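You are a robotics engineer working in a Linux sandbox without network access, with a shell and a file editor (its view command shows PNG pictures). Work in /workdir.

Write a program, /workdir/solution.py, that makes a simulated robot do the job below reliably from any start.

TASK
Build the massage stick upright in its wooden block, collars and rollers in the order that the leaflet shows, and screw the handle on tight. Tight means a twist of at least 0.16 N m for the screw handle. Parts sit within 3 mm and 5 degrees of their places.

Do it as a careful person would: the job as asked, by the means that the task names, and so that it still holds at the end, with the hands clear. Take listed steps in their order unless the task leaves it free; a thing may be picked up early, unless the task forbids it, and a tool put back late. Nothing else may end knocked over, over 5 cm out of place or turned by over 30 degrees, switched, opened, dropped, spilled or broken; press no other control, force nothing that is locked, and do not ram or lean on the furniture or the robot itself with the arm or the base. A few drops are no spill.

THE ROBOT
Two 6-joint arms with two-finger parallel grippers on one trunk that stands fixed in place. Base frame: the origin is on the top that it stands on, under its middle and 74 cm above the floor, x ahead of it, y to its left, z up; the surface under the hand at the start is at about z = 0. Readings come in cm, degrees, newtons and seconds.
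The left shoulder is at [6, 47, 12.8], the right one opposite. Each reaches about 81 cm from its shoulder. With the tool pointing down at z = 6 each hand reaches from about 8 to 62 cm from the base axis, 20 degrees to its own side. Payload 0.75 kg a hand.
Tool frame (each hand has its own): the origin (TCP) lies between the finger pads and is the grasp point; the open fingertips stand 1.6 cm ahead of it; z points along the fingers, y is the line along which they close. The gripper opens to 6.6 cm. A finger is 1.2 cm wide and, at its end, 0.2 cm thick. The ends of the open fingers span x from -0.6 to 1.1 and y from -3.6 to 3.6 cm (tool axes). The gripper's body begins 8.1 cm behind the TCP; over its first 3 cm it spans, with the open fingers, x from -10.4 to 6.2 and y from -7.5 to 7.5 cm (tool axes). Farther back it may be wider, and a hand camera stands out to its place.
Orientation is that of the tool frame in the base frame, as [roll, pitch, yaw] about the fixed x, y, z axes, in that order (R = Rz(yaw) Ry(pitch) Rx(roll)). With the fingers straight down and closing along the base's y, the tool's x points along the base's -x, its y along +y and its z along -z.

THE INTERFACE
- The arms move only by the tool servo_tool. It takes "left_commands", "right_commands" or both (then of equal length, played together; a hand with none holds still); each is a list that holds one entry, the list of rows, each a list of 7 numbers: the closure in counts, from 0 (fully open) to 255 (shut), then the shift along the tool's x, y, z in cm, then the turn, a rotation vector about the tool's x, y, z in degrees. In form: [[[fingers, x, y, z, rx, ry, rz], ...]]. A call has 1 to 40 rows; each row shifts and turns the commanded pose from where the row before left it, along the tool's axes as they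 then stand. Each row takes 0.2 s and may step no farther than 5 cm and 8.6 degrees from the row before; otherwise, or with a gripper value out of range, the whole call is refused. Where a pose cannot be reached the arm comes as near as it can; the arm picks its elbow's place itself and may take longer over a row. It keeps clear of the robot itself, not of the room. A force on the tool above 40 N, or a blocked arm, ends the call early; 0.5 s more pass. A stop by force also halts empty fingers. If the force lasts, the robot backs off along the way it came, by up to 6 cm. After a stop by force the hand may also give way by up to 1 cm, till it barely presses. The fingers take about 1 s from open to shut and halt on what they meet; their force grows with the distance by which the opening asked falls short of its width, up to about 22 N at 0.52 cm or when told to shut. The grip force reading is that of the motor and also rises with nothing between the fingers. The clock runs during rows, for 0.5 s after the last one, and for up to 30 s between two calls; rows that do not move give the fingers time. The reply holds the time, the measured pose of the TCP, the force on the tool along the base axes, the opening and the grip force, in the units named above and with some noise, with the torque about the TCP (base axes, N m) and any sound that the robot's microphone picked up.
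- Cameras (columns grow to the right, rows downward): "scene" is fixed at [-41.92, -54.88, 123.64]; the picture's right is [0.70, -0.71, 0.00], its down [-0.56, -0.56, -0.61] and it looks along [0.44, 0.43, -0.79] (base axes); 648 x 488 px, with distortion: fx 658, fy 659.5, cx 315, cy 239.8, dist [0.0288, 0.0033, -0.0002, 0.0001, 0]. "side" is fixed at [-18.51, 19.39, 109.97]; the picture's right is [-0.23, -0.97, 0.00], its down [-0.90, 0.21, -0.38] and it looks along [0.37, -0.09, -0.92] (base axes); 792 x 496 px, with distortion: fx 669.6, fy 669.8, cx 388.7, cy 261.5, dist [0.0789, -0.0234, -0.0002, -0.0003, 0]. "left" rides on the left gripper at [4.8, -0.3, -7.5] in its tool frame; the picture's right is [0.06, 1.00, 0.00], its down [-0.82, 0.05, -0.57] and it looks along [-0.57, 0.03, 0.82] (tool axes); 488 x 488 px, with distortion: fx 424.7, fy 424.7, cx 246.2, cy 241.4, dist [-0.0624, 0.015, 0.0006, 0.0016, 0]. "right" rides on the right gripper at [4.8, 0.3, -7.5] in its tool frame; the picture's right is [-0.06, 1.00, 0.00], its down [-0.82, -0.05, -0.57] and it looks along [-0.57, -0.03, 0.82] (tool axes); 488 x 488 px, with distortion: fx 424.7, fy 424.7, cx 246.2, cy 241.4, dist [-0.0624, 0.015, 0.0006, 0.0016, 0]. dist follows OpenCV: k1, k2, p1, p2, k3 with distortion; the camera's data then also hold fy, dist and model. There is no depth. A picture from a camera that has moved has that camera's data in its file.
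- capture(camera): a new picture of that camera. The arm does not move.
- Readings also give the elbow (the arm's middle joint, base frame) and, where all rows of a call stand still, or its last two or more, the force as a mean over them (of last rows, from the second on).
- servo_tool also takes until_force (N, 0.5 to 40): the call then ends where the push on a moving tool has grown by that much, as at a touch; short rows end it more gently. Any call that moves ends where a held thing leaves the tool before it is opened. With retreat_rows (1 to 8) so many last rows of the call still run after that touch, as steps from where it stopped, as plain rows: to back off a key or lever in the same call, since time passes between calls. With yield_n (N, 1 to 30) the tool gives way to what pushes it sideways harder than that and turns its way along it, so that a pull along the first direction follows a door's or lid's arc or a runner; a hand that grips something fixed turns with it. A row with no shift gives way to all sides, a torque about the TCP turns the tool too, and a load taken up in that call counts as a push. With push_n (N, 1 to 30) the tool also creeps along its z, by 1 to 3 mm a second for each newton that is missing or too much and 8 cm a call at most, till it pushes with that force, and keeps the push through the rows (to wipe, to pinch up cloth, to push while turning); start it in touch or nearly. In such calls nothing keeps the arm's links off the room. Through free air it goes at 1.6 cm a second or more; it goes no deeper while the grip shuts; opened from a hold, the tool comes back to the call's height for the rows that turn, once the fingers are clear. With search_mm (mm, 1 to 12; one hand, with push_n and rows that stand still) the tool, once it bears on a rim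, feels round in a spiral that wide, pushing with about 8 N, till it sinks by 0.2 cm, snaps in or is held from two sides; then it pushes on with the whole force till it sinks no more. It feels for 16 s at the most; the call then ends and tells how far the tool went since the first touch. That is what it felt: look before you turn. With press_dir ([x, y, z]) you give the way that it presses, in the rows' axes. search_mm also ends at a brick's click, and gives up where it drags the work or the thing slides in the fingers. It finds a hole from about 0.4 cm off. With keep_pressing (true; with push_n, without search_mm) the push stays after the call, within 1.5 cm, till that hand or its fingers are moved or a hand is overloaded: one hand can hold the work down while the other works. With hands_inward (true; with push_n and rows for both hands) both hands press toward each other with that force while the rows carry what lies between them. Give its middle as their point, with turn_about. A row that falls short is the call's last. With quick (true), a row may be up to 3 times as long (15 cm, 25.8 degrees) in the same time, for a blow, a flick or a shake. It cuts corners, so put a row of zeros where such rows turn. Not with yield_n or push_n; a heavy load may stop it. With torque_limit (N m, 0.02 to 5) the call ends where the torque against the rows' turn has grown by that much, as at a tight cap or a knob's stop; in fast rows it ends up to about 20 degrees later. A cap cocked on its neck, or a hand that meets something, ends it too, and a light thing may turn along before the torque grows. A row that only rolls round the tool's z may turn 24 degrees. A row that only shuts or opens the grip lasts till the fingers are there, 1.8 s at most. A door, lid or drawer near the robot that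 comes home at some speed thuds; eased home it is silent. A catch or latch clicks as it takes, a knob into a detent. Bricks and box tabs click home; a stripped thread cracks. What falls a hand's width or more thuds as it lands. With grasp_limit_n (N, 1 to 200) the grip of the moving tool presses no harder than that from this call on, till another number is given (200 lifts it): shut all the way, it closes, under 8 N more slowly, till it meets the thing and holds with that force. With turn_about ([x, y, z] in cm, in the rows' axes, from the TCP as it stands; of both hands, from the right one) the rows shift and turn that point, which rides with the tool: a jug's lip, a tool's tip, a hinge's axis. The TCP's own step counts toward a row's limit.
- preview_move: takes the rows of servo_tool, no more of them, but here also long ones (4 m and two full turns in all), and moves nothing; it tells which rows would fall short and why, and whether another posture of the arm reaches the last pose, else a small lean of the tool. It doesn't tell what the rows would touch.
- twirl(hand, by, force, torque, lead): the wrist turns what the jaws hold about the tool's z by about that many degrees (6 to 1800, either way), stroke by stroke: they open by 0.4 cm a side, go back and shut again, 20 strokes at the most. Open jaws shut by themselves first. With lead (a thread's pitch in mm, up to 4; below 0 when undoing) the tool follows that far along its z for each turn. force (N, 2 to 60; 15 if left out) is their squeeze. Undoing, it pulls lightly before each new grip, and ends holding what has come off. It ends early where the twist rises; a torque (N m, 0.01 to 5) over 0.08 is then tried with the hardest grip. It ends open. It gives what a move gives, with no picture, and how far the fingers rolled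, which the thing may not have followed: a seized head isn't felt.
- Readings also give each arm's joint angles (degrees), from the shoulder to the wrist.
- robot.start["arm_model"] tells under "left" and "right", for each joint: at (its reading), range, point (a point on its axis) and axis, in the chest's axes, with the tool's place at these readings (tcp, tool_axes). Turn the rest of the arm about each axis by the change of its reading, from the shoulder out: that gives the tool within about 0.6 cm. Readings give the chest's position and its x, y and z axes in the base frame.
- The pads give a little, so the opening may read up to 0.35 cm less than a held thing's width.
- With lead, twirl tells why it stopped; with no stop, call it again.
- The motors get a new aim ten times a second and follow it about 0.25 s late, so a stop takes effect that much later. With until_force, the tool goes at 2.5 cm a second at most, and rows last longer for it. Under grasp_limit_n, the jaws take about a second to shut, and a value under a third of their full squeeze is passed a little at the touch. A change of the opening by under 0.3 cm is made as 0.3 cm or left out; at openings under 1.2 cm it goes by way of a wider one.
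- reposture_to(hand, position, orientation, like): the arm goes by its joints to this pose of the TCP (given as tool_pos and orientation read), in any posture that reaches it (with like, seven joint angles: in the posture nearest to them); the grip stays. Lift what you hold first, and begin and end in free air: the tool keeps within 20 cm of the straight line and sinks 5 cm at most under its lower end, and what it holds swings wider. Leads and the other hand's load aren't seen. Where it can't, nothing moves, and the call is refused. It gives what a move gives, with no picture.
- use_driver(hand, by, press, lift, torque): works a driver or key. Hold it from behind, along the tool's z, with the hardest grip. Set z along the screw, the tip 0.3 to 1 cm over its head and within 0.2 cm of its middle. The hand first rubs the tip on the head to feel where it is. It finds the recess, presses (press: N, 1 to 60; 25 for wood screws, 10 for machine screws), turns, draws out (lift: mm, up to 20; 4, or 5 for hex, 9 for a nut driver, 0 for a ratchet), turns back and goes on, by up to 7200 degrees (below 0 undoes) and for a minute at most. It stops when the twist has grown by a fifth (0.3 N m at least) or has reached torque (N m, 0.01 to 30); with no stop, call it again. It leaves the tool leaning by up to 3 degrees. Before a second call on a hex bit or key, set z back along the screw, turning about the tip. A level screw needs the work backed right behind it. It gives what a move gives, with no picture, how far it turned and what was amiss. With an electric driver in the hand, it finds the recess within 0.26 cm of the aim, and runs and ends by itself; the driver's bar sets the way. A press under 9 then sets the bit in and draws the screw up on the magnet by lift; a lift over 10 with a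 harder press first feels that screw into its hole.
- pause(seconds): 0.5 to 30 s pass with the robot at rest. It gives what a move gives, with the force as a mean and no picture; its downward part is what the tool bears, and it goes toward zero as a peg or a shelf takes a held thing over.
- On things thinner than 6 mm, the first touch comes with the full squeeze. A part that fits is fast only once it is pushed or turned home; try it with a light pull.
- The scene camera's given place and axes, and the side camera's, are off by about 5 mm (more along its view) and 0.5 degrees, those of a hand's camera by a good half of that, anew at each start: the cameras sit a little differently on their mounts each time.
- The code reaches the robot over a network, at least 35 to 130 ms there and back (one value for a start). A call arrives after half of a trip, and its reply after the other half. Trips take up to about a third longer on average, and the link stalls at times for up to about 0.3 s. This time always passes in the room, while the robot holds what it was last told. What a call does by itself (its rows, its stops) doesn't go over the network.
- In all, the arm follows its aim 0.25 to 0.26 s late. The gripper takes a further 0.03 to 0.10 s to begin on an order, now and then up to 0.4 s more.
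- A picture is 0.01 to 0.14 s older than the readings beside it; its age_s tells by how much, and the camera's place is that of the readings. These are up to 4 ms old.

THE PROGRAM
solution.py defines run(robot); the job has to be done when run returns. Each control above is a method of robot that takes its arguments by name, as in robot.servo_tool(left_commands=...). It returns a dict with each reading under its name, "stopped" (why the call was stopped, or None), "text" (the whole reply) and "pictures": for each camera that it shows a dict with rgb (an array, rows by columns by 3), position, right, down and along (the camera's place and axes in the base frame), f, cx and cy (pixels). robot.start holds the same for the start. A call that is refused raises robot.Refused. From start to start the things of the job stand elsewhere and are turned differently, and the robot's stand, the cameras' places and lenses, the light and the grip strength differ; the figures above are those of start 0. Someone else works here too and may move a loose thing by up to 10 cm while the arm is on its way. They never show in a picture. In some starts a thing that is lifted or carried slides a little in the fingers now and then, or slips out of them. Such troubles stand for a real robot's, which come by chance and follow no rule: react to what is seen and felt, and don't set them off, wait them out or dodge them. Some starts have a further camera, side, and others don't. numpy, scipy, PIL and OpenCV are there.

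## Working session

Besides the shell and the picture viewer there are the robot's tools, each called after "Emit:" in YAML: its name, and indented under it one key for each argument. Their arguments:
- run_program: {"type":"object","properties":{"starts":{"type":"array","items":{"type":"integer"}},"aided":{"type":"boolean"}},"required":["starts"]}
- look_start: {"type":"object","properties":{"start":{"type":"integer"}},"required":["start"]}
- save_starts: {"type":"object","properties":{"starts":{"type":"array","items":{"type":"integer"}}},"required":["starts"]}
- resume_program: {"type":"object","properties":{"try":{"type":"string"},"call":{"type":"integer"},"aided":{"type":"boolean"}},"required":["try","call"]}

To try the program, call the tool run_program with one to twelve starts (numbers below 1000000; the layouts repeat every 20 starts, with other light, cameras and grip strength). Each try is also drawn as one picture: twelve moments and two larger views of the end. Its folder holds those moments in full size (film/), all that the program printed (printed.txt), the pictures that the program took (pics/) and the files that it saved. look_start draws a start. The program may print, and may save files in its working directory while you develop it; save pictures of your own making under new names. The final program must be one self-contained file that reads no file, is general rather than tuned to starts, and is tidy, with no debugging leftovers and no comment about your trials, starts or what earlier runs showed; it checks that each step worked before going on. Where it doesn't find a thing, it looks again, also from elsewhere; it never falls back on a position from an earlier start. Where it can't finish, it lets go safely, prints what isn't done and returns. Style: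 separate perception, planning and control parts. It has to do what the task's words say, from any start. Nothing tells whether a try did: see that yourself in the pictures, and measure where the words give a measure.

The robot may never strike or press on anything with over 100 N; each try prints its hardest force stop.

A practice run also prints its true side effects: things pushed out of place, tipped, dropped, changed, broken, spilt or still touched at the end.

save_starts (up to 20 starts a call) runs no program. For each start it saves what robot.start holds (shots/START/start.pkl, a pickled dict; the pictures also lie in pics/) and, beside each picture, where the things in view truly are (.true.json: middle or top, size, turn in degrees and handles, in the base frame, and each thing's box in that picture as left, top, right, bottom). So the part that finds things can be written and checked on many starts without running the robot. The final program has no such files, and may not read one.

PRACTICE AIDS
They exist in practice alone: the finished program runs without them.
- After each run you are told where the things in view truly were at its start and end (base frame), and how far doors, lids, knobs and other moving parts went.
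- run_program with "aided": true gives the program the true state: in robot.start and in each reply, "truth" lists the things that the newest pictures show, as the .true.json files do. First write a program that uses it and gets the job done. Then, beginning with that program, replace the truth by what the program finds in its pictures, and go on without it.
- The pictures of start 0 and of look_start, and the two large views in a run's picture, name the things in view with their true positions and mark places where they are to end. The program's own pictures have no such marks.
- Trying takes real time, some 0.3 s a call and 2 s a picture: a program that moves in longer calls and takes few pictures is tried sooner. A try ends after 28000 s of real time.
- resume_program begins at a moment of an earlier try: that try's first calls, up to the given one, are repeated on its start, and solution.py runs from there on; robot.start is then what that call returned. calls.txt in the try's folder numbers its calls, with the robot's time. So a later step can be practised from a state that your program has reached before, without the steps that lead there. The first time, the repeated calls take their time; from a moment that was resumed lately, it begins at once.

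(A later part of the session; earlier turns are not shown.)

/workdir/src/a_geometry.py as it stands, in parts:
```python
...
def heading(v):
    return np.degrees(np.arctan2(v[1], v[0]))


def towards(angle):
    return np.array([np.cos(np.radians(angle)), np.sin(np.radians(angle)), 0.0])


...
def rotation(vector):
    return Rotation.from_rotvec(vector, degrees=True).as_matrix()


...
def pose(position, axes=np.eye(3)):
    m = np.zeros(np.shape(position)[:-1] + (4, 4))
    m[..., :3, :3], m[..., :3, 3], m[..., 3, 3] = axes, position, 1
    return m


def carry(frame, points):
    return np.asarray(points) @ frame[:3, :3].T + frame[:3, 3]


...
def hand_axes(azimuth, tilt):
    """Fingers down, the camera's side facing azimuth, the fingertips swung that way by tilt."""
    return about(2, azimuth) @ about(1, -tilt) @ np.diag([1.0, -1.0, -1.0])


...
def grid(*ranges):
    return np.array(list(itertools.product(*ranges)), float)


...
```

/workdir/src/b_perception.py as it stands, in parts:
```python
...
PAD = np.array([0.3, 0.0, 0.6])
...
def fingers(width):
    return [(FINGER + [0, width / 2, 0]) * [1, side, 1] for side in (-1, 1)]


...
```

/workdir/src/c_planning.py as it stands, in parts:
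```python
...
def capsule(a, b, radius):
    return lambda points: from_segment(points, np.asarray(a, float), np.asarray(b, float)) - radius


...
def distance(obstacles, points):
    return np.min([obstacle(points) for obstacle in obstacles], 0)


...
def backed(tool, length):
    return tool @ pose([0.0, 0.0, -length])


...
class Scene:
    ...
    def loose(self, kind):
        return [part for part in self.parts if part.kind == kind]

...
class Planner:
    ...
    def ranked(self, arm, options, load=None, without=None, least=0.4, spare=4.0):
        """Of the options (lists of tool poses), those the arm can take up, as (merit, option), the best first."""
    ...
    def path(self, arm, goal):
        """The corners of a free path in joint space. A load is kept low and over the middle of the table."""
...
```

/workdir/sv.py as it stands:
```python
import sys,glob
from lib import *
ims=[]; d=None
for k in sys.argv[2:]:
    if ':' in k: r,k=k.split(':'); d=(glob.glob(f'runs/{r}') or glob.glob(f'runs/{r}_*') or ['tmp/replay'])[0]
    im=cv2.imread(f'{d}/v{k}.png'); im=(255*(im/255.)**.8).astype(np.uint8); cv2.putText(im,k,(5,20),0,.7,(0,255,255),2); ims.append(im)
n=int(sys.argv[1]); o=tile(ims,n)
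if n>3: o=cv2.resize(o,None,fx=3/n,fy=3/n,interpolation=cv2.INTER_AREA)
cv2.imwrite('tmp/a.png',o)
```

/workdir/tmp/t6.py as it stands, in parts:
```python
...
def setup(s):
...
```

Emit:
run_program:
  starts: [0,1005,2002,2015,2016]
  aided: true

```text
start 0: the program ran to its end; ended at 735 s after 1953 calls; force stops 0; side effects: none; picture: runs/021_start0/film.png
truly, at the start (base frame, cm): end collar middle [38.4, -13.8, 0.5], turned 105.0 degrees; knobbly roller middle [15.4, 31.5, 1.2], turned 176.0 degrees; smooth roller middle [28.8, -5.5, 1.2], turned 106.0 degrees; ribbed roller middle [0.8, 28.0, 1.2], turned 111.0 degrees; ribbed roller middle [17.0, -14.5, 1.2], turned 128.0 degrees; smooth roller middle [24.4, 5.5, 1.2], turned 12.0 degrees; knobbly roller middle [12.1, -24.2, 1.2], turned 117.0 degrees; end collar middle [-4.4, 20.4, 0.5], turned -7.0 degrees; screw handle middle [13.9, -35.9, 1.7], turned 169.0 degrees; leaflet middle [45.6, 22.0, 13.3], turned -98.0 degrees
truly, at the end (base frame, cm): end collar middle [13.5, 5.1, 10.7], turned -9.0 degrees; knobbly roller middle [13.5, 5.0, 24.4], turned -97.0 degrees; smooth roller middle [13.5, 5.0, 22.0], turned 120.0 degrees; ribbed roller middle [13.5, 5.0, 19.6], turned -85.0 degrees; ribbed roller middle [13.6, 5.0, 17.2], turned -7.0 degrees; smooth roller middle [13.5, 5.0, 14.8], turned -18.0 degrees; knobbly roller middle [13.5, 5.0, 12.4], turned -94.0 degrees; end collar middle [13.5, 5.0, 26.1], turned -79.0 degrees; screw handle middle [13.9, -35.9, 1.7], turned 169.0 degrees; leaflet middle [45.6, 22.0, 13.3], turned -98.0 degrees; handled rod middle [13.5, 5.0, 14.6], turned -90.0 degrees
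hand would fall short: row 4 (row 4: the arm would meet the robot's body; short by 3.1 cm and 0.0 degrees; no clear posture reaches the last pose from here)
[1942] TEXT right hand would fall short: row 4 (row 4: the arm would meet the robot's body; short by 6.9 cm and 0.0 degrees; no clear posture reaches the last pose from here)
[1943] TEXT right hand would fall short: row 4 (row 4: the arm would meet the robot's body; short by 3.6 cm and 0.0 degrees; no clear posture reaches the last pose from here)
[1944] TEXT right hand would fall short: row 4 (row 4: the arm would meet the robot's body; short by 8.3 cm and 0.0 degrees; no clear posture reaches the last pose from here)
[1945] TEXT right hand would fall short: row 4 (row 4: the arm would meet the robot's body; short by 4.8 cm and 0.0 degrees; no clear posture reaches the last pose from here)
[1946] TEXT right hand would fall short: row 4 (row 4: the arm would meet the robot's body; short by 8.6 cm and 0.0 degrees; no clear posture reaches the last pose from here)
[1947] TEXT right hand would fall short: row 4 (row 4: the arm would meet the robot's body; short by 8.6 cm and 0.0 degrees; no clear posture reaches the last pose from here)
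[1948] TEXT right hand would fall short: row 3, 4 (row 3: the arm would meet the robot's body; short by 0.7 cm and 2.0 degrees; no clear posture reaches the last pose from here)
[1949] TEXT right hand would fall short: row 4 (row 4: the arm would meet the robot's body; short by 4.9 cm and 0.0 degrees; no clear posture reaches the last pose from here)
[1950] TEXT right hand would fall short: row 4 (row 4: the arm would meet the robot's body; short by 8.5 cm and 0.0 degrees; no clear posture reaches the last pose from here)
[1951] TEXT right hand would fall short: row 3, 4 (row 3: the arm would meet the robot's body; short by 0.5 cm and 1.0 degrees; no clear posture reaches the last pose from here)
[1952] TEXT right hand would fall short: row 4 (row 4: the arm would meet the robot's body; short by 8.4 cm and 0.0 degrees; no clear posture reaches the last pose from here)
[1953] TEXT right hand would fall short: row 3, 4 (row 3: the arm would meet the robot's body; short by 0.4 cm and 1.0 degrees; no clear posture reaches the last pose from here)
[1953] SETBACK no handle is in sight and in reach
Not done: no handle is in sight and in reach. On the rod: collar, knobbly, smooth, ribbed, ribbed, smooth, knobbly, collar. The handle is not tight.
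[1953] END real 1098.36 cpu 101.64

start 1005: the program ran to its end; ended at 249 s after 149 calls; force stops 5, the hardest at 50 N; side effects: ms block was pushed out of place; ms handle is still touched; picture: runs/021_start1005/film.png
truly, at the start (base frame, cm): end collar middle [20.2, -13.0, 0.5], turned -9.0 degrees; knobbly roller middle [22.7, 21.2, 1.2], turned -91.0 degrees; smooth roller middle [9.9, -12.3, 1.2], turned 179.0 degrees; ribbed roller middle [1.0, 24.2, 1.2], turned -125.0 degrees; ribbed roller middle [18.1, -1.8, 1.2], turned 77.0 degrees; smooth roller middle [26.1, 8.0, 1.2], turned -19.0 degrees; knobbly roller middle [10.3, -25.9, 1.2], turned 109.0 degrees; end collar middle [23.7, 39.9, 0.5], turned -117.0 degrees; screw handle middle [11.2, -33.3, 1.7], turned 2.0 degrees; leaflet middle [46.7, 25.0, 13.3], turned -97.0 degrees
truly, at the end (base frame, cm): end collar middle [20.2, -13.0, 0.5], turned -9.0 degrees; knobbly roller middle [22.3, 22.4, 1.2], turned -92.0 degrees; smooth roller middle [9.9, -12.3, 1.2], turned 179.0 degrees; ribbed roller middle [1.0, 24.2, 1.2], turned -125.0 degrees; ribbed roller middle [18.1, -1.8, 1.2], turned 77.0 degrees; smooth roller middle [34.4, 15.6, 1.2], turned -74.0 degrees; knobbly roller middle [10.3, -25.9, 1.2], turned 109.0 degrees; end collar middle [23.7, 39.9, 0.5], turned -117.0 degrees; screw handle middle [23.6, 15.2, 32.2], turned -6.0 degrees; handled rod middle [24.9, 15.2, 14.6], turned 21.0 degrees; wooden block middle [25.7, 15.2, 2.3], turned 25.0 degrees; leaflet middle [47.2, 25.0, 13.3], turned -96.0 degrees
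ar posture reaches the last pose from here; it does with the tool turne
[48] TEXT right hand would fall short: row 4 (row 4: the arm would meet the robot's body; short by 2.0 cm and 0.0 degrees; no clear posture reaches the last pose from here; it does with the tool turne
[49] TEXT right hand would fall short: row 4 (row 4: the arm would meet the robot's body; short by 6.5 cm and 0.0 degrees; no clear posture reaches the last pose from here; it does with the tool turne
[50] TEXT right hand would fall short: row 4 (row 4: the arm would meet the robot's body; short by 3.9 cm and 0.0 degrees; no clear posture reaches the last pose from here; it does with the tool turne
[51] TEXT right hand would fall short: row 4 (row 4: the arm would meet the robot's body; short by 2.6 cm and 0.0 degrees; no clear posture reaches the last pose from here; it does with the tool turne
[52] TEXT right hand would fall short: row 4 (row 4: the arm would meet the robot's body; short by 1.0 cm and 0.0 degrees; no clear posture reaches the last pose from here; it does with the tool turne
[53] TEXT right hand would fall short: row 4 (row 4: the arm would meet the robot's body; short by 8.1 cm and 0.0 degrees; no clear posture reaches the last pose from here)
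[107] DROPPED handle [30.35  4.39 14.69] [([33.3, 1.8, 1.7], 57.0, 92)]
[139] STOPPED stopped in row 10 (right hand): the force on the tool passed its limit at 48 N (the readings are from after the stop); the commanded pose is now the measured one
Not done: the right arm was stopped: stopped in row 10 (right hand): the force on the tool passed its limit at 48 N (the readings are from after the stop); the commanded pose is now the measured one. On the rod: nothing. The handle is not tight.
[141] STOPPED stopped in row 6 (right hand): the force on the tool passed its limit at 47 N (the readings are from after the stop) (hand on the other arm); the commanded pose is now the measured one
[143] STOPPED stopped in row 6 (right hand): the force on the tool passed its limit at 50 N (the readings are from after the stop); the commanded pose is now the measured one
[145] STOPPED stopped in row 5 (right hand): the force on the tool passed its limit at 50 N (the readings are from after the stop); the commanded pose is now the measured one
[148] STOPPED stopped in row 5 (right hand): the force on the tool passed its limit at 49 N (the readings are from after the stop); the commanded pose is now the measured one
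[149] END real 355.34 cpu 60.47

start 2002: the program ran to its end; ended at 614 s after 408 calls; force stops 0; side effects: none; picture: runs/021_start2002/film.png
truly, at the start (base frame, cm): end collar middle [29.8, -3.9, 0.5], turned -162.0 degrees; knobbly roller middle [-1.9, 31.0, 1.2], turned 47.0 degrees; smooth roller middle [12.5, -35.8, 1.2], turned -161.0 degrees; ribbed roller middle [12.1, 19.0, 1.2], turned 145.0 degrees; ribbed roller middle [24.9, -19.8, 1.2], turned -69.0 degrees; smooth roller middle [22.9, 22.1, 1.2], turned 166.0 degrees; knobbly roller middle [0.4, -21.2, 1.2], turned 110.0 degrees; end collar middle [23.4, 15.3, 0.5], turned 61.0 degrees; screw handle middle [14.1, -21.9, 1.7], turned 133.0 degrees; leaflet middle [42.6, 24.7, 13.3], turned -77.0 degrees
truly, at the end (base frame, cm): end collar middle [25.6, 9.7, 0.5], turned -31.0 degrees; knobbly roller middle [6.7, 0.6, 2.1], turned 111.0 degrees; smooth roller middle [13.5, 5.1, 22.0], turned -37.0 degrees; ribbed roller middle [13.5, 5.0, 17.2], turned 170.0 degrees; ribbed roller middle [13.5, 5.0, 19.6], turned 132.0 degrees; smooth roller middle [13.5, 5.0, 14.8], turned 101.0 degrees; knobbly roller middle [13.5, 5.0, 12.4], turned -9.0 degrees; end collar middle [13.5, 5.0, 10.7], turned 156.0 degrees; screw handle middle [14.1, -21.9, 1.7], turned 133.0 degrees; leaflet middle [42.6, 24.7, 13.3], turned -77.0 degrees; handled rod middle [13.5, 5.0, 14.6], turned -90.0 degrees
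[48] ORDER cksrrskch
[65] DROPPED collar [11.84  1.47 34.84] [([15.7, -11.7, 0.5], -46.0, 0), ([23.4, 15.3, 0.5], 61.0, 0)]
[80] STOPPED stopped in row 13 (left hand): the held thing left the tool; the commanded pose is now the measured one
[81] SETBACK the left arm was stopped: stopped in row 13 (left hand): the held thing left the tool; the commanded pose is now the measured one
[88] SETBACK the collar is not on the rod
[142] DROPPED knobbly [10.71  2.9  34.75] [([6.7, 0.6, 2.1], 111.0, 42), ([0.4, -21.2, 1.2], 110.0, 0)]
[197] DROPPED smooth [15.77 11.85 31.93] [([12.5, -35.8, 1.2], -161.0, 0), ([26.8, 25.5, 1.2], -115.0, 0)]
[257] DROPPED ribbed [26.87  0.97 16.38] [([12.1, 19.0, 1.2], 145.0, 0), ([24.7, -20.1, 6.1], -69.0, 2)]
[313] DROPPED ribbed [19.12  7.11 35.  ] [([13.5, 5.0, 17.2], 170.0, 0), ([30.4, 25.1, 1.2], -160.0, 180)]
[369] DROPPED smooth [19.07 -8.09 18.02] [([25.6, -10.2, 1.2], 54.0, 180), ([13.5, 5.0, 14.8], 101.0, 0)]
[408] SETBACK no knobbly is in sight and in reach
[408] SETBACK no knobbly is in sight and in reach
[408] SETBACK no knobbly is in sight and in reach
[408] SETBACK no knobbly is in sight and in reach
[408] SETBACK no knobbly is in sight and in reach
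[408] SETBACK no knobbly is in sight and in reach
[408] SETBACK no knobbly is in sight and in reach
[408] SETBACK no knobbly is in sight and in reach
Not done: dev: gave up. On the rod: collar, knobbly, smooth, ribbed, ribbed, smooth. The handle is not tight.
[408] END real 800.09 cpu 96.14

start 2015: the program ran to its end; ended at 969 s after 629 calls; force stops 0; side effects: none; picture: runs/021_start2015/film.png
truly, at the start (base frame, cm): end collar middle [19.4, 15.1, 0.5], turned 33.0 degrees; knobbly roller middle [7.7, 23.9, 1.2], turned 46.0 degrees; smooth roller middle [32.9, -30.8, 1.2], turned -40.0 degrees; ribbed roller middle [5.2, 34.2, 1.2], turned 78.0 degrees; ribbed roller middle [0.9, -34.6, 1.2], turned 42.0 degrees; smooth roller middle [-1.0, 12.2, 1.2], turned -44.0 degrees; knobbly roller middle [23.5, -14.1, 1.2], turned 33.0 degrees; end collar middle [23.8, -1.9, 0.5], turned -76.0 degrees; screw handle middle [17.9, -24.0, 1.7], turned 92.0 degrees; leaflet middle [43.1, 16.4, 13.3], turned -84.0 degrees; handled rod middle [13.5, 0.0, 14.6], turned -90.0 degrees
truly, at the end (base frame, cm): end collar middle [13.5, 0.0, 26.1], turned -62.0 degrees; knobbly roller middle [13.5, 0.0, 12.4], turned 148.0 degrees; smooth roller middle [13.4, 0.0, 14.8], turned 165.0 degrees; ribbed roller middle [13.5, 0.0, 19.6], turned -177.0 degrees; ribbed roller middle [13.5, 0.0, 17.2], turned 166.0 degrees; smooth roller middle [13.5, 0.0, 22.0], turned 151.0 degrees; knobbly roller middle [13.5, 0.0, 24.4], turned -137.0 degrees; end collar middle [13.4, 0.0, 10.7], turned -101.0 degrees; screw handle middle [11.8, -21.8, 4.7], turned 85.0 degrees; leaflet middle [43.2, 16.4, 13.3], turned -84.0 degrees
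[48] ORDER cksrrskch
[68] DROPPED collar [24.85  5.46 32.54] [([21.0, -0.8, 0.5], 40.0, 0), ([23.9, -2.0, 0.5], -76.0, 0)]
[126] DROPPED knobbly [24.95  2.79 20.69] [([7.7, 23.9, 1.2], 46.0, 0), ([30.9, 18.4, 1.2], -114.0, 0)]
[174] SETBACK the smooth is no longer where it was
[193] DROPPED smooth [13.76  3.25 33.53] [([20.0, 9.9, 1.2], 176.0, 0), ([-1.0, 12.2, 1.2], -44.0, 0)]
[249] DROPPED ribbed [16.1   2.02 33.58] [([5.2, 34.2, 1.2], 78.0, 0), ([25.5, 7.5, 1.2], 177.0, 0)]
[302] TEXT left hand out of reach, approached as far as the arm can: row 2 (row 2: the arm would meet the robot's body; short by 0.6 cm and 0.0 degrees)
[306] DROPPED ribbed [22.88 11.82 15.07] [([32.2, 7.4, 1.2], -47.0, 180), ([13.5, 0.0, 17.2], 166.0, 0)]
[349] TEXT left hand would fall short: row 1, 2, 3, 4 (row 1: the arm would meet the robot's body; short by 0.6 cm and 4.0 degrees; another posture of the arm reaches the last pose)
[364] DROPPED smooth [13.78 12.11 15.98] [([13.5, 0.0, 14.8], 165.0, 0), ([14.4, 14.2, 1.2], 118.0, 0)]
[418] DROPPED knobbly [18.07  9.6  34.48] [([13.6, 0.0, 12.4], 148.0, 0), ([33.1, 3.3, 2.0], -71.0, 146)]
[445] SETBACK the knobbly had to be laid elsewhere
[498] DROPPED collar [11.3   1.12 35.47] [([15.2, 10.9, 0.5], -68.0, 180), ([13.4, 0.0, 10.7], -101.0, 0)]
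[549] DROPPED handle [ 12.38 -12.62  19.65] [([11.8, -21.8, 4.7], 85.0, 0)]
[560] SETBACK the handle is no longer where it was
[565] SETBACK the handle is no longer where it was
[570] SETBACK the handle is no longer where it was
[575] SETBACK the handle is no longer where it was
[582] SETBACK the handle is no longer where it was
[589] SETBACK the handle is no longer where it was
[600] SETBACK the handle is no longer where it was
[627] SETBACK the handle is no longer where it was
[627] GAVE UP handle
The stick is built and its handle is tight.
[629] END real 1156.50 cpu 127.82

start 2016: the program ran to its end; ended at 912 s after 620 calls; force stops 0; side effects: ms smooth2 on the floor; picture: runs/021_start2016/film.png
truly, at the start (base frame, cm): end collar middle [30.4, -3.7, 0.5], turned 39.0 degrees; knobbly roller middle [18.1, 22.1, 1.2], turned 100.0 degrees; smooth roller middle [20.6, -32.5, 1.2], turned -42.0 degrees; ribbed roller middle [18.4, 44.1, 1.2], turned -131.0 degrees; ribbed roller middle [0.9, 16.9, 1.2], turned -43.0 degrees; smooth roller middle [5.5, 28.5, 1.2], turned 35.0 degrees; knobbly roller middle [6.5, -18.6, 1.2], turned -131.0 degrees; end collar middle [21.7, 33.7, 0.5], turned -49.0 degrees; screw handle middle [25.9, 6.3, 1.7], turned 49.0 degrees; handled rod middle [13.5, 10.0, 14.6], turned -90.0 degrees; wooden block middle [13.5, 10.0, 2.3], turned -90.0 degrees; leaflet middle [43.2, 34.4, 13.3], turned -89.0 degrees
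truly, at the end (base frame, cm): end collar middle [13.5, 10.0, 10.7], turned 86.0 degrees; knobbly roller middle [13.4, 10.0, 12.4], turned 77.0 degrees; smooth roller middle [13.5, 10.0, 14.8], turned -123.0 degrees; ribbed roller middle [13.4, 10.0, 19.6], turned -45.0 degrees; ribbed roller middle [13.5, 10.0, 17.2], turned -63.0 degrees; smooth roller middle [-33.2, -39.4, -72.8], turned -78.0 degrees; knobbly roller middle [13.4, 10.0, 22.0], turned 52.0 degrees; end collar middle [13.4, 10.0, 23.7], turned -31.0 degrees; screw handle middle [26.6, -2.8, 1.7], turned 179.0 degrees; leaflet middle [43.2, 34.4, 13.3], turned -89.0 degrees; handled rod middle [13.4, 10.0, 14.6], turned -91.0 degrees
[48] ORDER cksrrskch
[65] DROPPED collar [16.43  9.38 34.66] [([30.4, -3.7, 0.5], 39.0, 0), ([34.2, -21.3, 1.5], -85.0, 90)]
[129] DROPPED knobbly [24.21 10.2  25.55] [([27.8, 10.7, 1.2], 113.0, 0), ([6.5, -18.6, 1.2], -131.0, 0)]
[185] DROPPED smooth [24.16  8.49 20.49] [([20.6, -32.5, 1.2], -42.0, 0), ([21.8, 7.9, 1.2], 125.0, 0)]
[224] TEXT left hand would fall short: row 3, 4 (row 3: the arm would meet the robot's body; short by 6.8 cm and 61.0 degrees; another posture of the arm reaches the last pose)
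[239] DROPPED ribbed [19.85 13.11 29.05] [([18.4, 44.1, 1.2], -131.0, 0), ([1.2, 17.3, 6.2], -43.0, 2)]
[295] DROPPED ribbed [16.76 13.44 33.74] [([20.9, 14.9, 1.9], -59.0, 26), ([13.5, 10.0, 17.2], -60.0, 180)]
[310] SETBACK the rod is out of reach
[375] DROPPED smooth [10.17  8.5  35.22] [([13.5, 10.0, 14.8], -122.0, 0), ([-33.2, -39.4, -72.8], -78.0, 180)]
[375] LOST smooth
[395] DROPPED knobbly [11.69 13.05 34.75] [([13.5, 10.1, 12.4], 78.0, 0), ([26.4, 41.9, 1.2], 164.0, 0)]
[416] TEXT left hand would fall short: row 4 (row 4: the arm would meet the robot's body; short by 0.7 cm and 0.0 degrees; no clear posture reaches the last pose from here; it does with the tool turne
[417] TEXT left hand would fall short: row 4 (row 4: the arm would meet the robot's body; short by 0.9 cm and 0.0 degrees; no clear posture reaches the last pose from here; it does with the tool turne
[472] DROPPED collar [17.71  0.54 33.39] [([13.5, 10.0, 10.7], 87.0, 0), ([18.2, 57.2, 1.5], 90.0, 90)]
[515] SETBACK the collar does not lie as it seemed to
[518] SETBACK the collar is no longer where it was
[575] DROPPED handle [25.12  2.28 27.93] [([32.1, -2.3, 1.7], 131.0, 92)]
[607] HANDLE lined up
The stick is built and its handle is tight.
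[620] END real 1100.00 cpu 116.05
```

```bash
cd /workdir && grep admits runs/021_start0/log.txt | grep -v "row 3" | sed 's/.*admits//; s/right hand.*off/ /; s/cm and.*here//' | sort -u | awk -F']' '{print $3, $1, $2, $4}' | sort -n | head -20 | cut -c1-160; cat > tmp/g6.py <<'EOF'
import sys; sys.path.insert(0,'.'); sys.path.insert(0,'tmp')
from t6 import *
x=np.array([ -9.08,0.88,-13.39,1.7,6.85,1.62,-8.62,-1.4,-0.23,5.1,-8.35,2.47,0.22,3.84,-0.88,0.49,0.1,3.86,-5.13,2.46,0.65,2.97,-1.78,4.13,11.65,3.27,17.76,6.25,2.33,2.82])
def guard(T):
    B=x[:20].reshape(5,4); B=np.vstack([B*[1,s,1,1] for s in (-1,-.5,0,.5,1)]); y=x[20:]
    ob=[capsule([6+y[0],s,y[1]],[6+y[2],s,y[3]],y[4]) for s in (-47,47)]+[capsule([0,0,0],[0,0,y[8]],y[7]),capsule((0,0,8),(-15,0,55),y[9])]
    return (distance(ob,carry(T,B[:,:3]))-B[:,3]).min()
if __name__=='__main__':
  j=setup(0); a=j.arms[1]; part=j.scene.loose('handle')[0]; print(part.axis)
  tips=np.vstack([finger[:2] for finger in fingers(5.)])
  for shift in (-4.2,-3.2,-1,3.5):
    for skew in (0,9,18,27,36):
        R=[]
        for side,tilt,lean in grid((0,180),range(-60,61,15),range(-48,49,12)):
            az=heading(part.axis)+side+skew; axes = rotation(lean * towards(az)) @ hand_axes(az, tilt)
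            tool = pose(part.centre + shift * part.axis - axes @ PAD, axes)
            low = carry(tool, tips)[:, 2].min(); b=max(0.3 - low, 0) / -axes[2, 2]; tool = backed(tool, b)
            if j.planner.ranked(a,[[backed(tool,9),tool]],without=part,least=.2): R.append((round(min(guard(backed(tool,d)) for d in (0,3,6,9)),1),side,tilt,lean,round(b,1)))
        print(shift,skew,[tuple(map(float,r)) for r in sorted(R)[::-1][:2]],[tuple(map(float,r)) for r in sorted(R)[::-1] if abs(r[3])<=24 and abs(r[2])<=30][:1],[tuple(map(float,r)) for r in sorted(R)[::-1] if r[1]==0 and r[2]==-30][:1])
EOF
python tmp/g6.py
```

```text
 every row is in reach  [ 0.08 27.37  1.61  [ 0.44  0.   -0.9  
 every row is in reach  [ 11.77 -23.82   1.61  [ 0.44  0.   -0.9  
 every row is in reach  [ 16.69 -13.78   1.61  [ 0.44  0.   -0.9  
 every row is in reach  [ 38.69 -14.01   1.56  [ 0.44  0.   -0.9  
 every row is in reach  [15.26 31.09  1.61  [ 0.44  0.   -0.9  
 every row is in reach  [24.22  5.27  1.61  [ 0.44  0.   -0.9  
 every row is in reach  [27.    0.14  1.61  [ 0.44  0.   -0.9  
 every row is in reach  [27.77 -5.64  1.61  [ 0.44  0.   -0.9  
 left hand would fall short: row 2, 3, 4 (row 2: the arm would meet the robot's body; off 3.2 cm and 7.0 degrees; another posture of the arm reaches the last po
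   1.3 ; it does with the tool turned by [-25.  [ 14.96 -35.53   2.82  [-0.46  0.41 -0.79 
   1.4 )  [ 15.39 -35.74   2.42  [ 0.46 -0.41 -0.79 
   1.6 )  [ 15.03 -35.6    2.82  [-0.46  0.41 -0.79 
   1.7 )  [ 15.42 -35.87   2.42  [ 0.46 -0.41 -0.79 
   1.9 )  [ 15.09 -35.68   2.82  [-0.46  0.41 -0.79 
   1.9 )  [ 15.44 -36.01   2.42  [ 0.46 -0.41 -0.79 
   2.0 )  [ 14.57 -35.54   2.74  [-0.24  0.41 -0.88 
   2.0 )  [ 15.13 -35.66   2.55  [ 0.24 -0.41 -0.88 
   2.2 )  [ 14.65 -35.55   2.74  [-0.24  0.41 -0.88 
   2.2 )  [ 15.18 -35.76   2.55  [ 0.24 -0.41 -0.88 
   2.2 )  [ 15.22 -35.86   2.55  [ 0.24 -0.41 -0.88 
[-0.98  0.19  0.  ]
-4.2 0 [(4.9, 180.0, -45.0, -48.0, 2.4), (4.6, 0.0, 45.0, 48.0, 2.1)] [(2.0, 180.0, -30.0, -24.0, 0.6)] [(1.2, 0.0, -30.0, 36.0, 1.2)]
-4.2 9 [(5.3, 180.0, -45.0, -48.0, 2.4), (5.0, 0.0, 45.0, 48.0, 2.1)] [(2.4, 180.0, -30.0, -24.0, 0.6)] [(0.7, 0.0, -30.0, 36.0, 1.2)]
-4.2 18 [(5.5, 180.0, -45.0, -48.0, 2.4), (5.3, 0.0, 45.0, 48.0, 2.1)] [(2.8, 180.0, -30.0, -24.0, 0.6)] [(0.3, 0.0, -30.0, 36.0, 1.2)]
-4.2 27 [(5.8, 180.0, -45.0, -48.0, 2.4), (5.6, 0.0, 45.0, 48.0, 2.1)] [(3.3, 180.0, -30.0, -24.0, 0.6)] [(-0.1, 0.0, -30.0, 36.0, 1.2)]
-4.2 36 [(6.0, 180.0, -45.0, -48.0, 2.4), (5.9, 180.0, -60.0, -36.0, 2.1)] [(3.8, 0.0, 30.0, 24.0, 0.5)] [(-0.7, 0.0, -30.0, 48.0, 1.9)]
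-3.2 0 [(4.3, 180.0, -45.0, -48.0, 2.4), (4.0, 0.0, 45.0, 48.0, 2.1)] [(1.3, 180.0, -30.0, -24.0, 0.6)] [(0.8, 0.0, -30.0, 36.0, 1.2)]
-3.2 9 [(4.6, 180.0, -45.0, -48.0, 2.4), (4.3, 0.0, 45.0, 48.0, 2.1)] [(1.7, 180.0, -30.0, -24.0, 0.6)] [(0.3, 0.0, -30.0, 36.0, 1.2)]
-3.2 18 [(4.9, 180.0, -45.0, -48.0, 2.4), (4.6, 0.0, 45.0, 48.0, 2.1)] [(2.1, 180.0, -30.0, -24.0, 0.6)] [(-0.1, 0.0, -30.0, 36.0, 1.2)]
-3.2 27 [(5.1, 180.0, -45.0, -48.0, 2.4), (4.9, 0.0, 45.0, 48.0, 2.1)] [(2.6, 180.0, -30.0, -24.0, 0.6)] [(0.6, 0.0, -30.0, 48.0, 1.9)]
-3.2 36 [(5.4, 180.0, -45.0, -48.0, 2.4), (5.2, 180.0, -60.0, -36.0, 2.1)] [(3.0, 180.0, -30.0, -24.0, 0.6)] [(-0.6, 0.0, -30.0, 48.0, 1.9)]
-1 0 [(2.9, 180.0, -45.0, -48.0, 2.4), (2.6, 0.0, 45.0, 48.0, 2.1)] [(-0.1, 180.0, -30.0, -24.0, 0.6)] [(-0.2, 0.0, -30.0, 36.0, 1.2)]
-1 9 [(3.2, 180.0, -45.0, -48.0, 2.4), (3.0, 0.0, 45.0, 48.0, 2.1)] [(0.3, 180.0, -30.0, -24.0, 0.6)] [(-0.2, 0.0, -30.0, 36.0, 1.2)]
-1 18 [(3.6, 180.0, -45.0, -48.0, 2.4), (3.3, 0.0, 45.0, 48.0, 2.1)] [(0.7, 180.0, -30.0, -24.0, 0.6)] [(-0.7, 0.0, -30.0, 36.0, 1.2)]
-1 27 [(3.9, 180.0, -45.0, -48.0, 2.4), (3.6, 0.0, 45.0, 48.0, 2.1)] [(1.1, 180.0, -30.0, -24.0, 0.6)] [(0.1, 0.0, -30.0, 48.0, 1.9)]
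-1 36 [(4.1, 180.0, -45.0, -48.0, 2.4), (3.9, 0.0, 45.0, 48.0, 2.1)] [(1.6, 180.0, -30.0, -24.0, 0.6)] [(-0.5, 0.0, -30.0, 48.0, 1.9)]
3.5 0 [(0.8, 180.0, -45.0, -48.0, 2.4), (0.7, 180.0, -30.0, -48.0, 1.9)] [(-2.1, 180.0, -30.0, -24.0, 0.6)] [(0.3, 0.0, -30.0, 48.0, 1.9)]
3.5 9 [(1.2, 180.0, -45.0, -48.0, 2.4), (0.9, 0.0, 45.0, 48.0, 2.1)] [(-1.8, 180.0, -30.0, -24.0, 0.6)] [(0.1, 0.0, -30.0, 48.0, 1.9)]
3.5 18 [(1.6, 180.0, -45.0, -48.0, 2.4), (1.3, 0.0, 45.0, 48.0, 2.1)] [(-1.4, 180.0, -30.0, -24.0, 0.6)] [(-0.2, 0.0, -30.0, 48.0, 1.9)]
3.5 27 [(1.0, 180.0, -60.0, -36.0, 2.1), (0.5, 180.0, -45.0, -36.0, 1.5)] [(-1.0, 180.0, -30.0, -24.0, 0.6)] [(-0.4, 0.0, -30.0, 48.0, 1.9)]
3.5 36 [(1.0, 180.0, -15.0, -48.0, 1.6), (0.5, 180.0, -60.0, 36.0, 2.1)] [(-0.6, 180.0, -30.0, -24.0, 0.6)] [(-0.6, 0.0, -30.0, 48.0, 1.9)]
```

```bash
cd /workdir && sed -n '/\[45\]/,$p' runs/021_start1005/log.txt | grep -v "creep" | cut -c1-200 | head -90
```

```text
[45]     travel left [24.43 43.02 27.68] [-15. -33. 108.   2.  86.  -3.] miss [-0.13 -0.09 -0.1 ]
[46] leaflet [ 37.6  25.8 171.5] 1.06 0.91
[46] panel [ 5. 23.] 0.59 0.37
[46] panel [ 5. 23.] 0.59 0.36
[46] panel [15. 23.] 0.43 0.43
[46] panel [15. 23.] 0.43 0.43
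[46] panel [-15.   14.2] 0.27 0.40
[46] panel [-15.   14.2] 0.27 0.41
[46] panel [-5.  14.2] 0.25 0.39
[46] panel [-5.  14.2] 0.27 0.41
[46] panel [ 5.  14.2] 0.41 0.41
[46] panel [ 5.  14.2] 0.42 0.42
[46] panel [ 5.  14.2] 0.42 0.41
[46] panel [ 5.  14.2] 0.40 0.40
[46] panel [15.  14.2] 0.59 0.35
[46] panel [15.  14.2] 0.58 0.35
[46] panel [15.  14.2] 0.61 0.36
[46] ORDER cksrrskch
[47] TEXT right hand would fall short: row 4 (row 4: the arm would meet the robot's body; short by 5.1 cm and 0.0 degrees; no clear posture reaches the last pose from here; it does with the tool turne
[47]     admits [  9.55 -33.35   2.32] [-0.5   0.   -0.87] right hand would fall short: row 4 (row 4: the arm would meet the robot's body; off 5.1 cm and 0.0 degrees; no clear posture reaches the last
[48] TEXT right hand would fall short: row 4 (row 4: the arm would meet the robot's body; short by 2.0 cm and 0.0 degrees; no clear posture reaches the last pose from here; it does with the tool turne
[48]     admits [  9.62 -33.18   2.43] [-0.49  0.21 -0.85] right hand would fall short: row 4 (row 4: the arm would meet the robot's body; off 2.0 cm and 0.0 degrees; no clear posture reaches the last
[49] TEXT right hand would fall short: row 4 (row 4: the arm would meet the robot's body; short by 6.5 cm and 0.0 degrees; no clear posture reaches the last pose from here; it does with the tool turne
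[49]     admits [  9.55 -33.36   2.32] [-0.5   0.   -0.87] right hand would fall short: row 4 (row 4: the arm would meet the robot's body; off 6.5 cm and 0.0 degrees; no clear posture reaches the last
[50] TEXT right hand would fall short: row 4 (row 4: the arm would meet the robot's body; short by 3.9 cm and 0.0 degrees; no clear posture reaches the last pose from here; it does with the tool turne
[50]     admits [  9.55 -33.35   2.32] [-0.5   0.   -0.87] right hand would fall short: row 4 (row 4: the arm would meet the robot's body; off 3.9 cm and 0.0 degrees; no clear posture reaches the last
[51] TEXT right hand would fall short: row 4 (row 4: the arm would meet the robot's body; short by 2.6 cm and 0.0 degrees; no clear posture reaches the last pose from here; it does with the tool turne
[51]     admits [  9.64 -33.2    2.43] [-0.49  0.21 -0.85] right hand would fall short: row 4 (row 4: the arm would meet the robot's body; off 2.6 cm and 0.0 degrees; no clear posture reaches the last
[52] TEXT right hand would fall short: row 4 (row 4: the arm would meet the robot's body; short by 1.0 cm and 0.0 degrees; no clear posture reaches the last pose from here; it does with the tool turne
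[52]     admits [  9.59 -33.17   2.43] [-0.49  0.21 -0.85] right hand would fall short: row 4 (row 4: the arm would meet the robot's body; off 1.0 cm and 0.0 degrees; no clear posture reaches the last
[53] TEXT right hand would fall short: row 4 (row 4: the arm would meet the robot's body; short by 8.1 cm and 0.0 degrees; no clear posture reaches the last pose from here)
[53]     admits [  9.63 -33.52   2.43] [-0.49 -0.21 -0.85] right hand would fall short: row 4 (row 4: the arm would meet the robot's body; off 8.1 cm and 0.0 degrees; no clear posture reaches the last
[54]     admits [  9.97 -32.89   2.82] [-0.46  0.41 -0.79] every row is in reach
[54]   fetch right handle[ 10.51 -33.33   1.65][ 1.    0.02 -0.  ]q0.84 1.71
[55]     travel right [ 14.86 -30.35   9.94] [  48.   10.  115.   13.   91. -121.] miss [-0.33 -0.44 -0.3 ]
[56]     pick handle[ 10.34 -33.29   1.65][ 1.    0.02 -0.  ]q0.86 [-0.17  0.04  0.  ]
[57]       settle [-0.08  0.09 -0.3 ] [ 0.35  0.39  0.21  0.13 -0.82 -0.01]
[58]     pick handle[ 10.52 -33.34   1.48][ 1.    0.02 -0.  ]q0.96 [ 0.38 -0.02  0.  ]
[63]     grip 3.06
[65]     load handle[ 0.73 -0.03  1.22][ 0.85 -0.05 -0.52]q0.90 was [1.05 0.   0.8 ] err[-0.77 -0.02 -0.09] tilt 92
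[67]     travel right [11.06 12.19 33.76] [ 71.  46.  23.  47.  81. 124.] miss [-0.23 -0.27 -0.33]
[68]     load handle[ 0.66 -0.02  1.16][ 0.87 -0.05 -0.49]q1.00 was [ 0.73 -0.03  1.22] err[ 0.21  0.26 -0.33] tilt 7
[68]     stud [13.68 10.09 28.  ] [0.1  0.25 0.  ] 0.72
[69]       settle [-0.17 -0.36  1.15] [-0.05 -0.91 -0.4   0.22  0.14  0.3 ]
[70]       settle [ 0.05 -0.16  0.45] [-0.09 -0.37 -0.25 -0.17  0.07 -0.06]
[75]     load handle[ 0.67 -0.02  1.16][ 0.87 -0.05 -0.49]q1.00 was [ 0.66 -0.02  1.16] err[ 0.13  0.12 -0.3 ] tilt 1
[79]     travel right [28.99 -2.99  9.1 ] [ 70.  29.  88. -28.  43.  57.] miss [-0.02 -0.09 -0.17]
[80]       settle [-0.08 -0.24 -1.47] [-0.06  1.5   0.38 -0.08 -0.45  0.15]
[81]       settle [-0.02  0.06  0.01] [-0.04  0.14 -0.41  0.7   0.4  -0.31]
[90]     admits [29.64 -2.56  2.32] [-0.5   0.   -0.87] every row is in reach
[90]   fetch right handle[28.81 -3.04  1.65][-0.86 -0.51 -0.  ]q0.96 6.70
[91]     travel right [25.76 -4.84 10.11] [ 73.  23.  94. -29.  44.  61.] miss [0.24 0.56 0.37]
[92]     pick handle[28.98 -2.98  1.5 ][-0.86 -0.51 -0.  ]q1.00 [ 0.04 -0.01  0.  ]
[93]       settle [ 0.07 -0.11 -1.21] [-0.08  1.45  0.16 -0.63 -0.55  0.66]
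[94]       settle [ 0.02 -0.16 -0.16] [-0.08  0.08  0.1   0.16  0.18 -0.12]
[95]     pick handle[29.07 -2.93  1.44][-0.86 -0.51 -0.  ]q0.98 [-0.    0.01  0.  ]
[102]     grip 2.84
[104] TEXT heard: thud
[107] DROPPED handle [30.35  4.39 14.69] [([33.3, 1.8, 1.7], 57.0, 92)]
[108]     travel left [37.36 18.54 26.09] [-42.  25.  55.   0. 100.  81.] miss [ 0.01 -0.22  0.14]
[109]   search [28.26  3.05  1.  ] 216 ['collar', 'ribbed', 'smooth', 'collar', 'smooth', 'knobbly', 'handle', 'ribbed', 'knobbly']
[110]     admits [34.28  0.59  2.43] [-0.49  0.21 -0.85] every row is in reach
[110]   fetch right handle[33.66  1.25  1.65][-0.81  0.59  0.  ]q0.91 3.85
[111]     travel right [29.69  1.94 10.06] [ 75.  52.  47. -32.  83. 119.] miss [ 0.06 -0.42 -1.92]
[112]       settle [ 0.04  0.12 -0.12] [-0.1   0.46 -0.71  0.32  0.27 -0.19]
[113]     pick handle[33.39  1.29  1.44][-0.82  0.57  0.  ]q0.99 [-0.45  0.12  0.  ]
[114]       settle [-0.09  0.02  0.02] [ 0.04 -0.2   0.25  0.17 -0.25 -0.01]
[115]     pick handle[33.48  1.22  1.43][-0.82  0.57  0.  ]q0.94 [ 0.02 -0.03  0.  ]
[121]     grip 2.86
[123]     load handle[ 2.28  0.01 -0.21][ 0.89 -0.   -0.46]q0.99 was [1.09 0.   0.03] err[-0.99  0.28 -0.34] tilt 93
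[124]     travel right [11.38 12.65 33.76] [ 72.  43.  28.  44.  76. 127.] miss [ 0.05  0.69 -1.93]
[125]       settle [-0.07 -0.05 -0.02] [ 0.01 -0.14  0.32  0.18 -0.04 -0.34]
[126]     load handle[ 2.12  0.02 -0.2 ][ 0.91 -0.01 -0.41]q0.89 was [ 2.28  0.01 -0.21] err[0.22 0.23 0.84] tilt 8
[126]     stud [13.68 10.06 28.  ] [ 0.   -0.03  0.  ] 0.72
[127]       settle [-0.17 -0.58  1.53] [-0.13 -1.69  0.22  0.22  0.04 -0.31]
[128]       settle [ 0.27  0.01 -0.06] [-0.14  0.16 -0.45 -0.72  0.13  0.64]
[133]     load handle[ 2.21  0.02 -0.18][ 0.9  -0.   -0.44]q0.74 was [ 2.12  0.02 -0.2 ] err[0.28 0.15 0.96] tilt 3
[139] STOPPED stopped in row 10 (right hand): the force on the tool passed its limit at 48 N (the readings are from after the stop); the commanded pose is now the measured one
[141] STOPPED stopped in row 6 (right hand): the force on the tool passed its limit at 47 N (the readings are from after the stop) (hand on the other arm); the commanded pose is now the measured one
[143] STOPPED stopped in row 6 (right hand): the force on the tool passed its limit at 50 N (the readings are from after the stop); the commanded pose is now the measured one
[145] STOPPED stopped in row 5 (right hand): the force on the tool passed its limit at 50 N (the readings are from after the stop); the commanded pose is now the measured one
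[147]     travel left [24.27 36.47 35.69] [-30. -22.  85.   0. 100.  -0.] miss [-0.05  0.11 -0.22]
[148] STOPPED stopped in row 5 (right hand): the force on the tool passed its limit at 49 N (the readings are from after the stop); the commanded pose is now the measured one
[149] END real 355.34 cpu 60.47
```

```bash
cd /workdir && python sv.py 3 021_start1005:65 68 123 126 133 115
```

```text
(no output)
```

View /workdir/tmp/a.png

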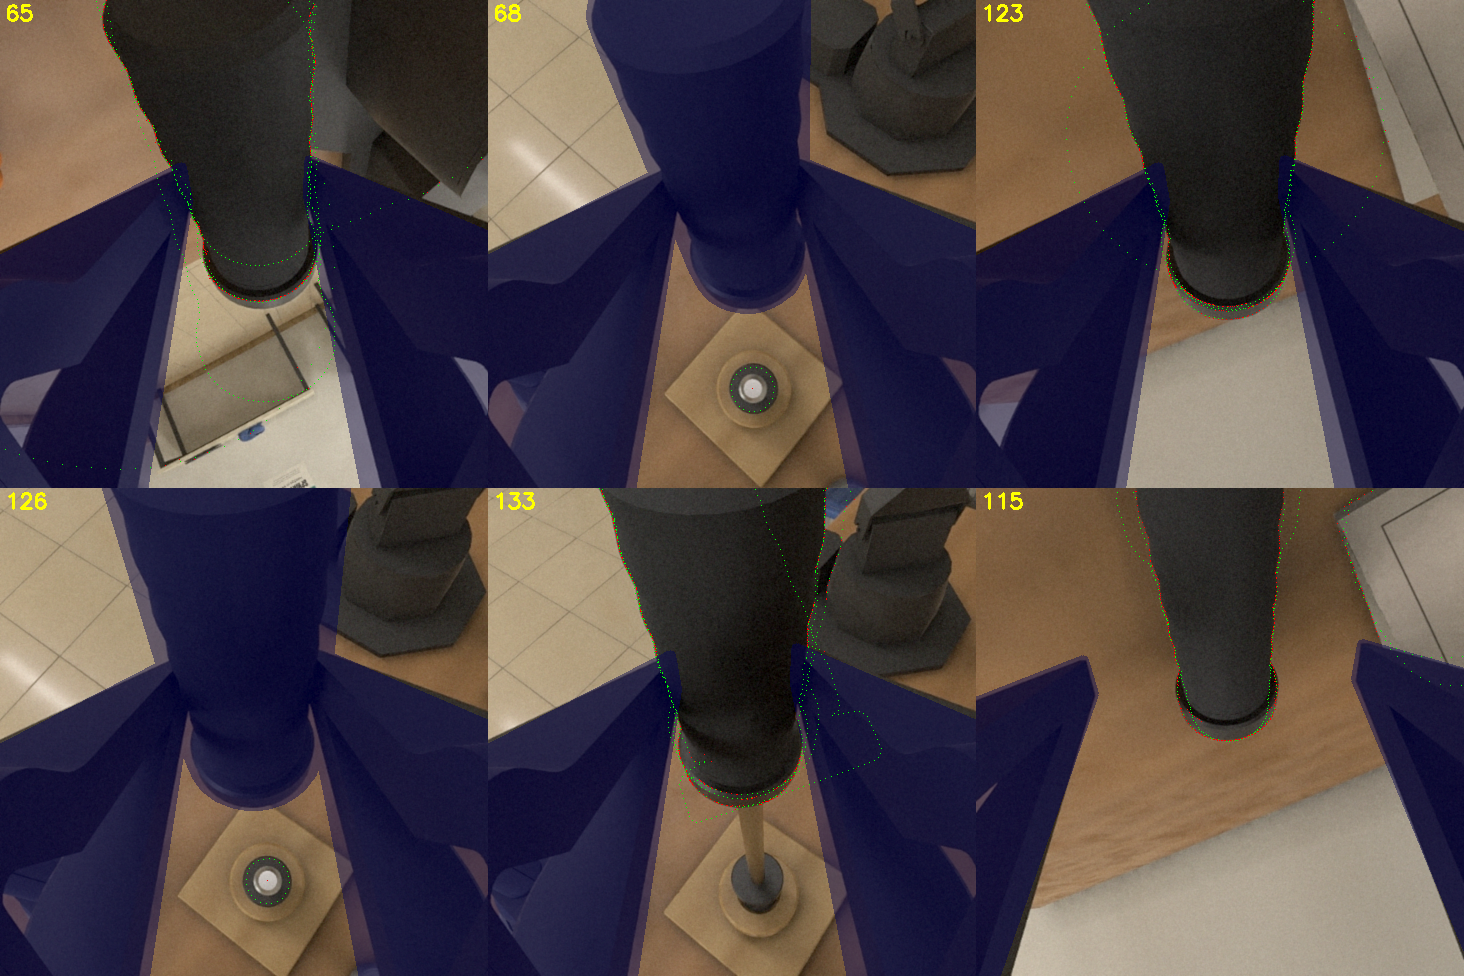

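```bash
cd /workdir && cat tmp/w5.py; grep -h "load handle\|regrip" runs/015_start3/log.txt | head -5 | cut -c1-250; ls runs/018_start1000 | head -30
```

```text
import sys; sys.path.insert(0,'/workdir/tmp')
from w4 import *
for run,ns in GAPS:
    V,S=load(run)
    for n in ns:
        v=mk(V,n); s=S[n]; top=s['stud']+(26.6-28)*unit(s['stud']-s['foot'])
        t=[t['centre'][2] for t in s['truth'] if 'screw' in t['name']][0]
        print(run,n,round(t-31.3,2),[round(G['handle_gap'](v,top+d),2) for d in ([0,0,0],[.4,0,0],[-.4,0,0],[0,.4,0],[0,-.4,0],[0,0,.3],[0,0,-.3])])
[338]     load handle[1.07 0.02 0.2 ][ 0.87 -0.01 -0.49]q0.81 was [1.16 0.   0.03] err[-0.26  0.13 -0.27] tilt 7
[343]     load handle[0.94 0.03 0.3 ][ 0.87 -0.01 -0.49]q0.84 was [1.07 0.02 0.2 ] err[-0.35  0.17 -0.48] tilt 1
[358]     load handle[0.94 0.03 0.27][ 0.87 -0.01 -0.49]q0.82 was [0.94 0.03 0.3 ] err[-0.28  0.08 -0.34] tilt 7
[364]     load handle[0.99 0.03 0.2 ][ 0.87 -0.01 -0.49]q0.86 was [0.94 0.03 0.27] err[-0.33  0.15 -0.3 ] tilt 1
[394]     regrip handle[13.16 -0.13 32.32][ 0.01 -0.02  1.  ]q0.91 [-0.08 -0.2   0.22] [([13.4, -0.2, 32.2], -94.0, 0)] [([13.4, -0.1, 14.6], -101.0, 0)] [([13.5, -0.1, 2.3], -90.0, 0)]
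calls.txt
film
film.png
log.txt
pics
printed.txt
rec.pkl
solution.py
v102.png
v105.png
v11.png
v110.png
v120.png
v123.png
v128.png
v13.png
v138.png
v141.png
v146.png
v155.png
v158.png
v16.png
v163.png
v171.png
v18.png
v20.png
v22.png
v24.png
v27.png
v29.png
```

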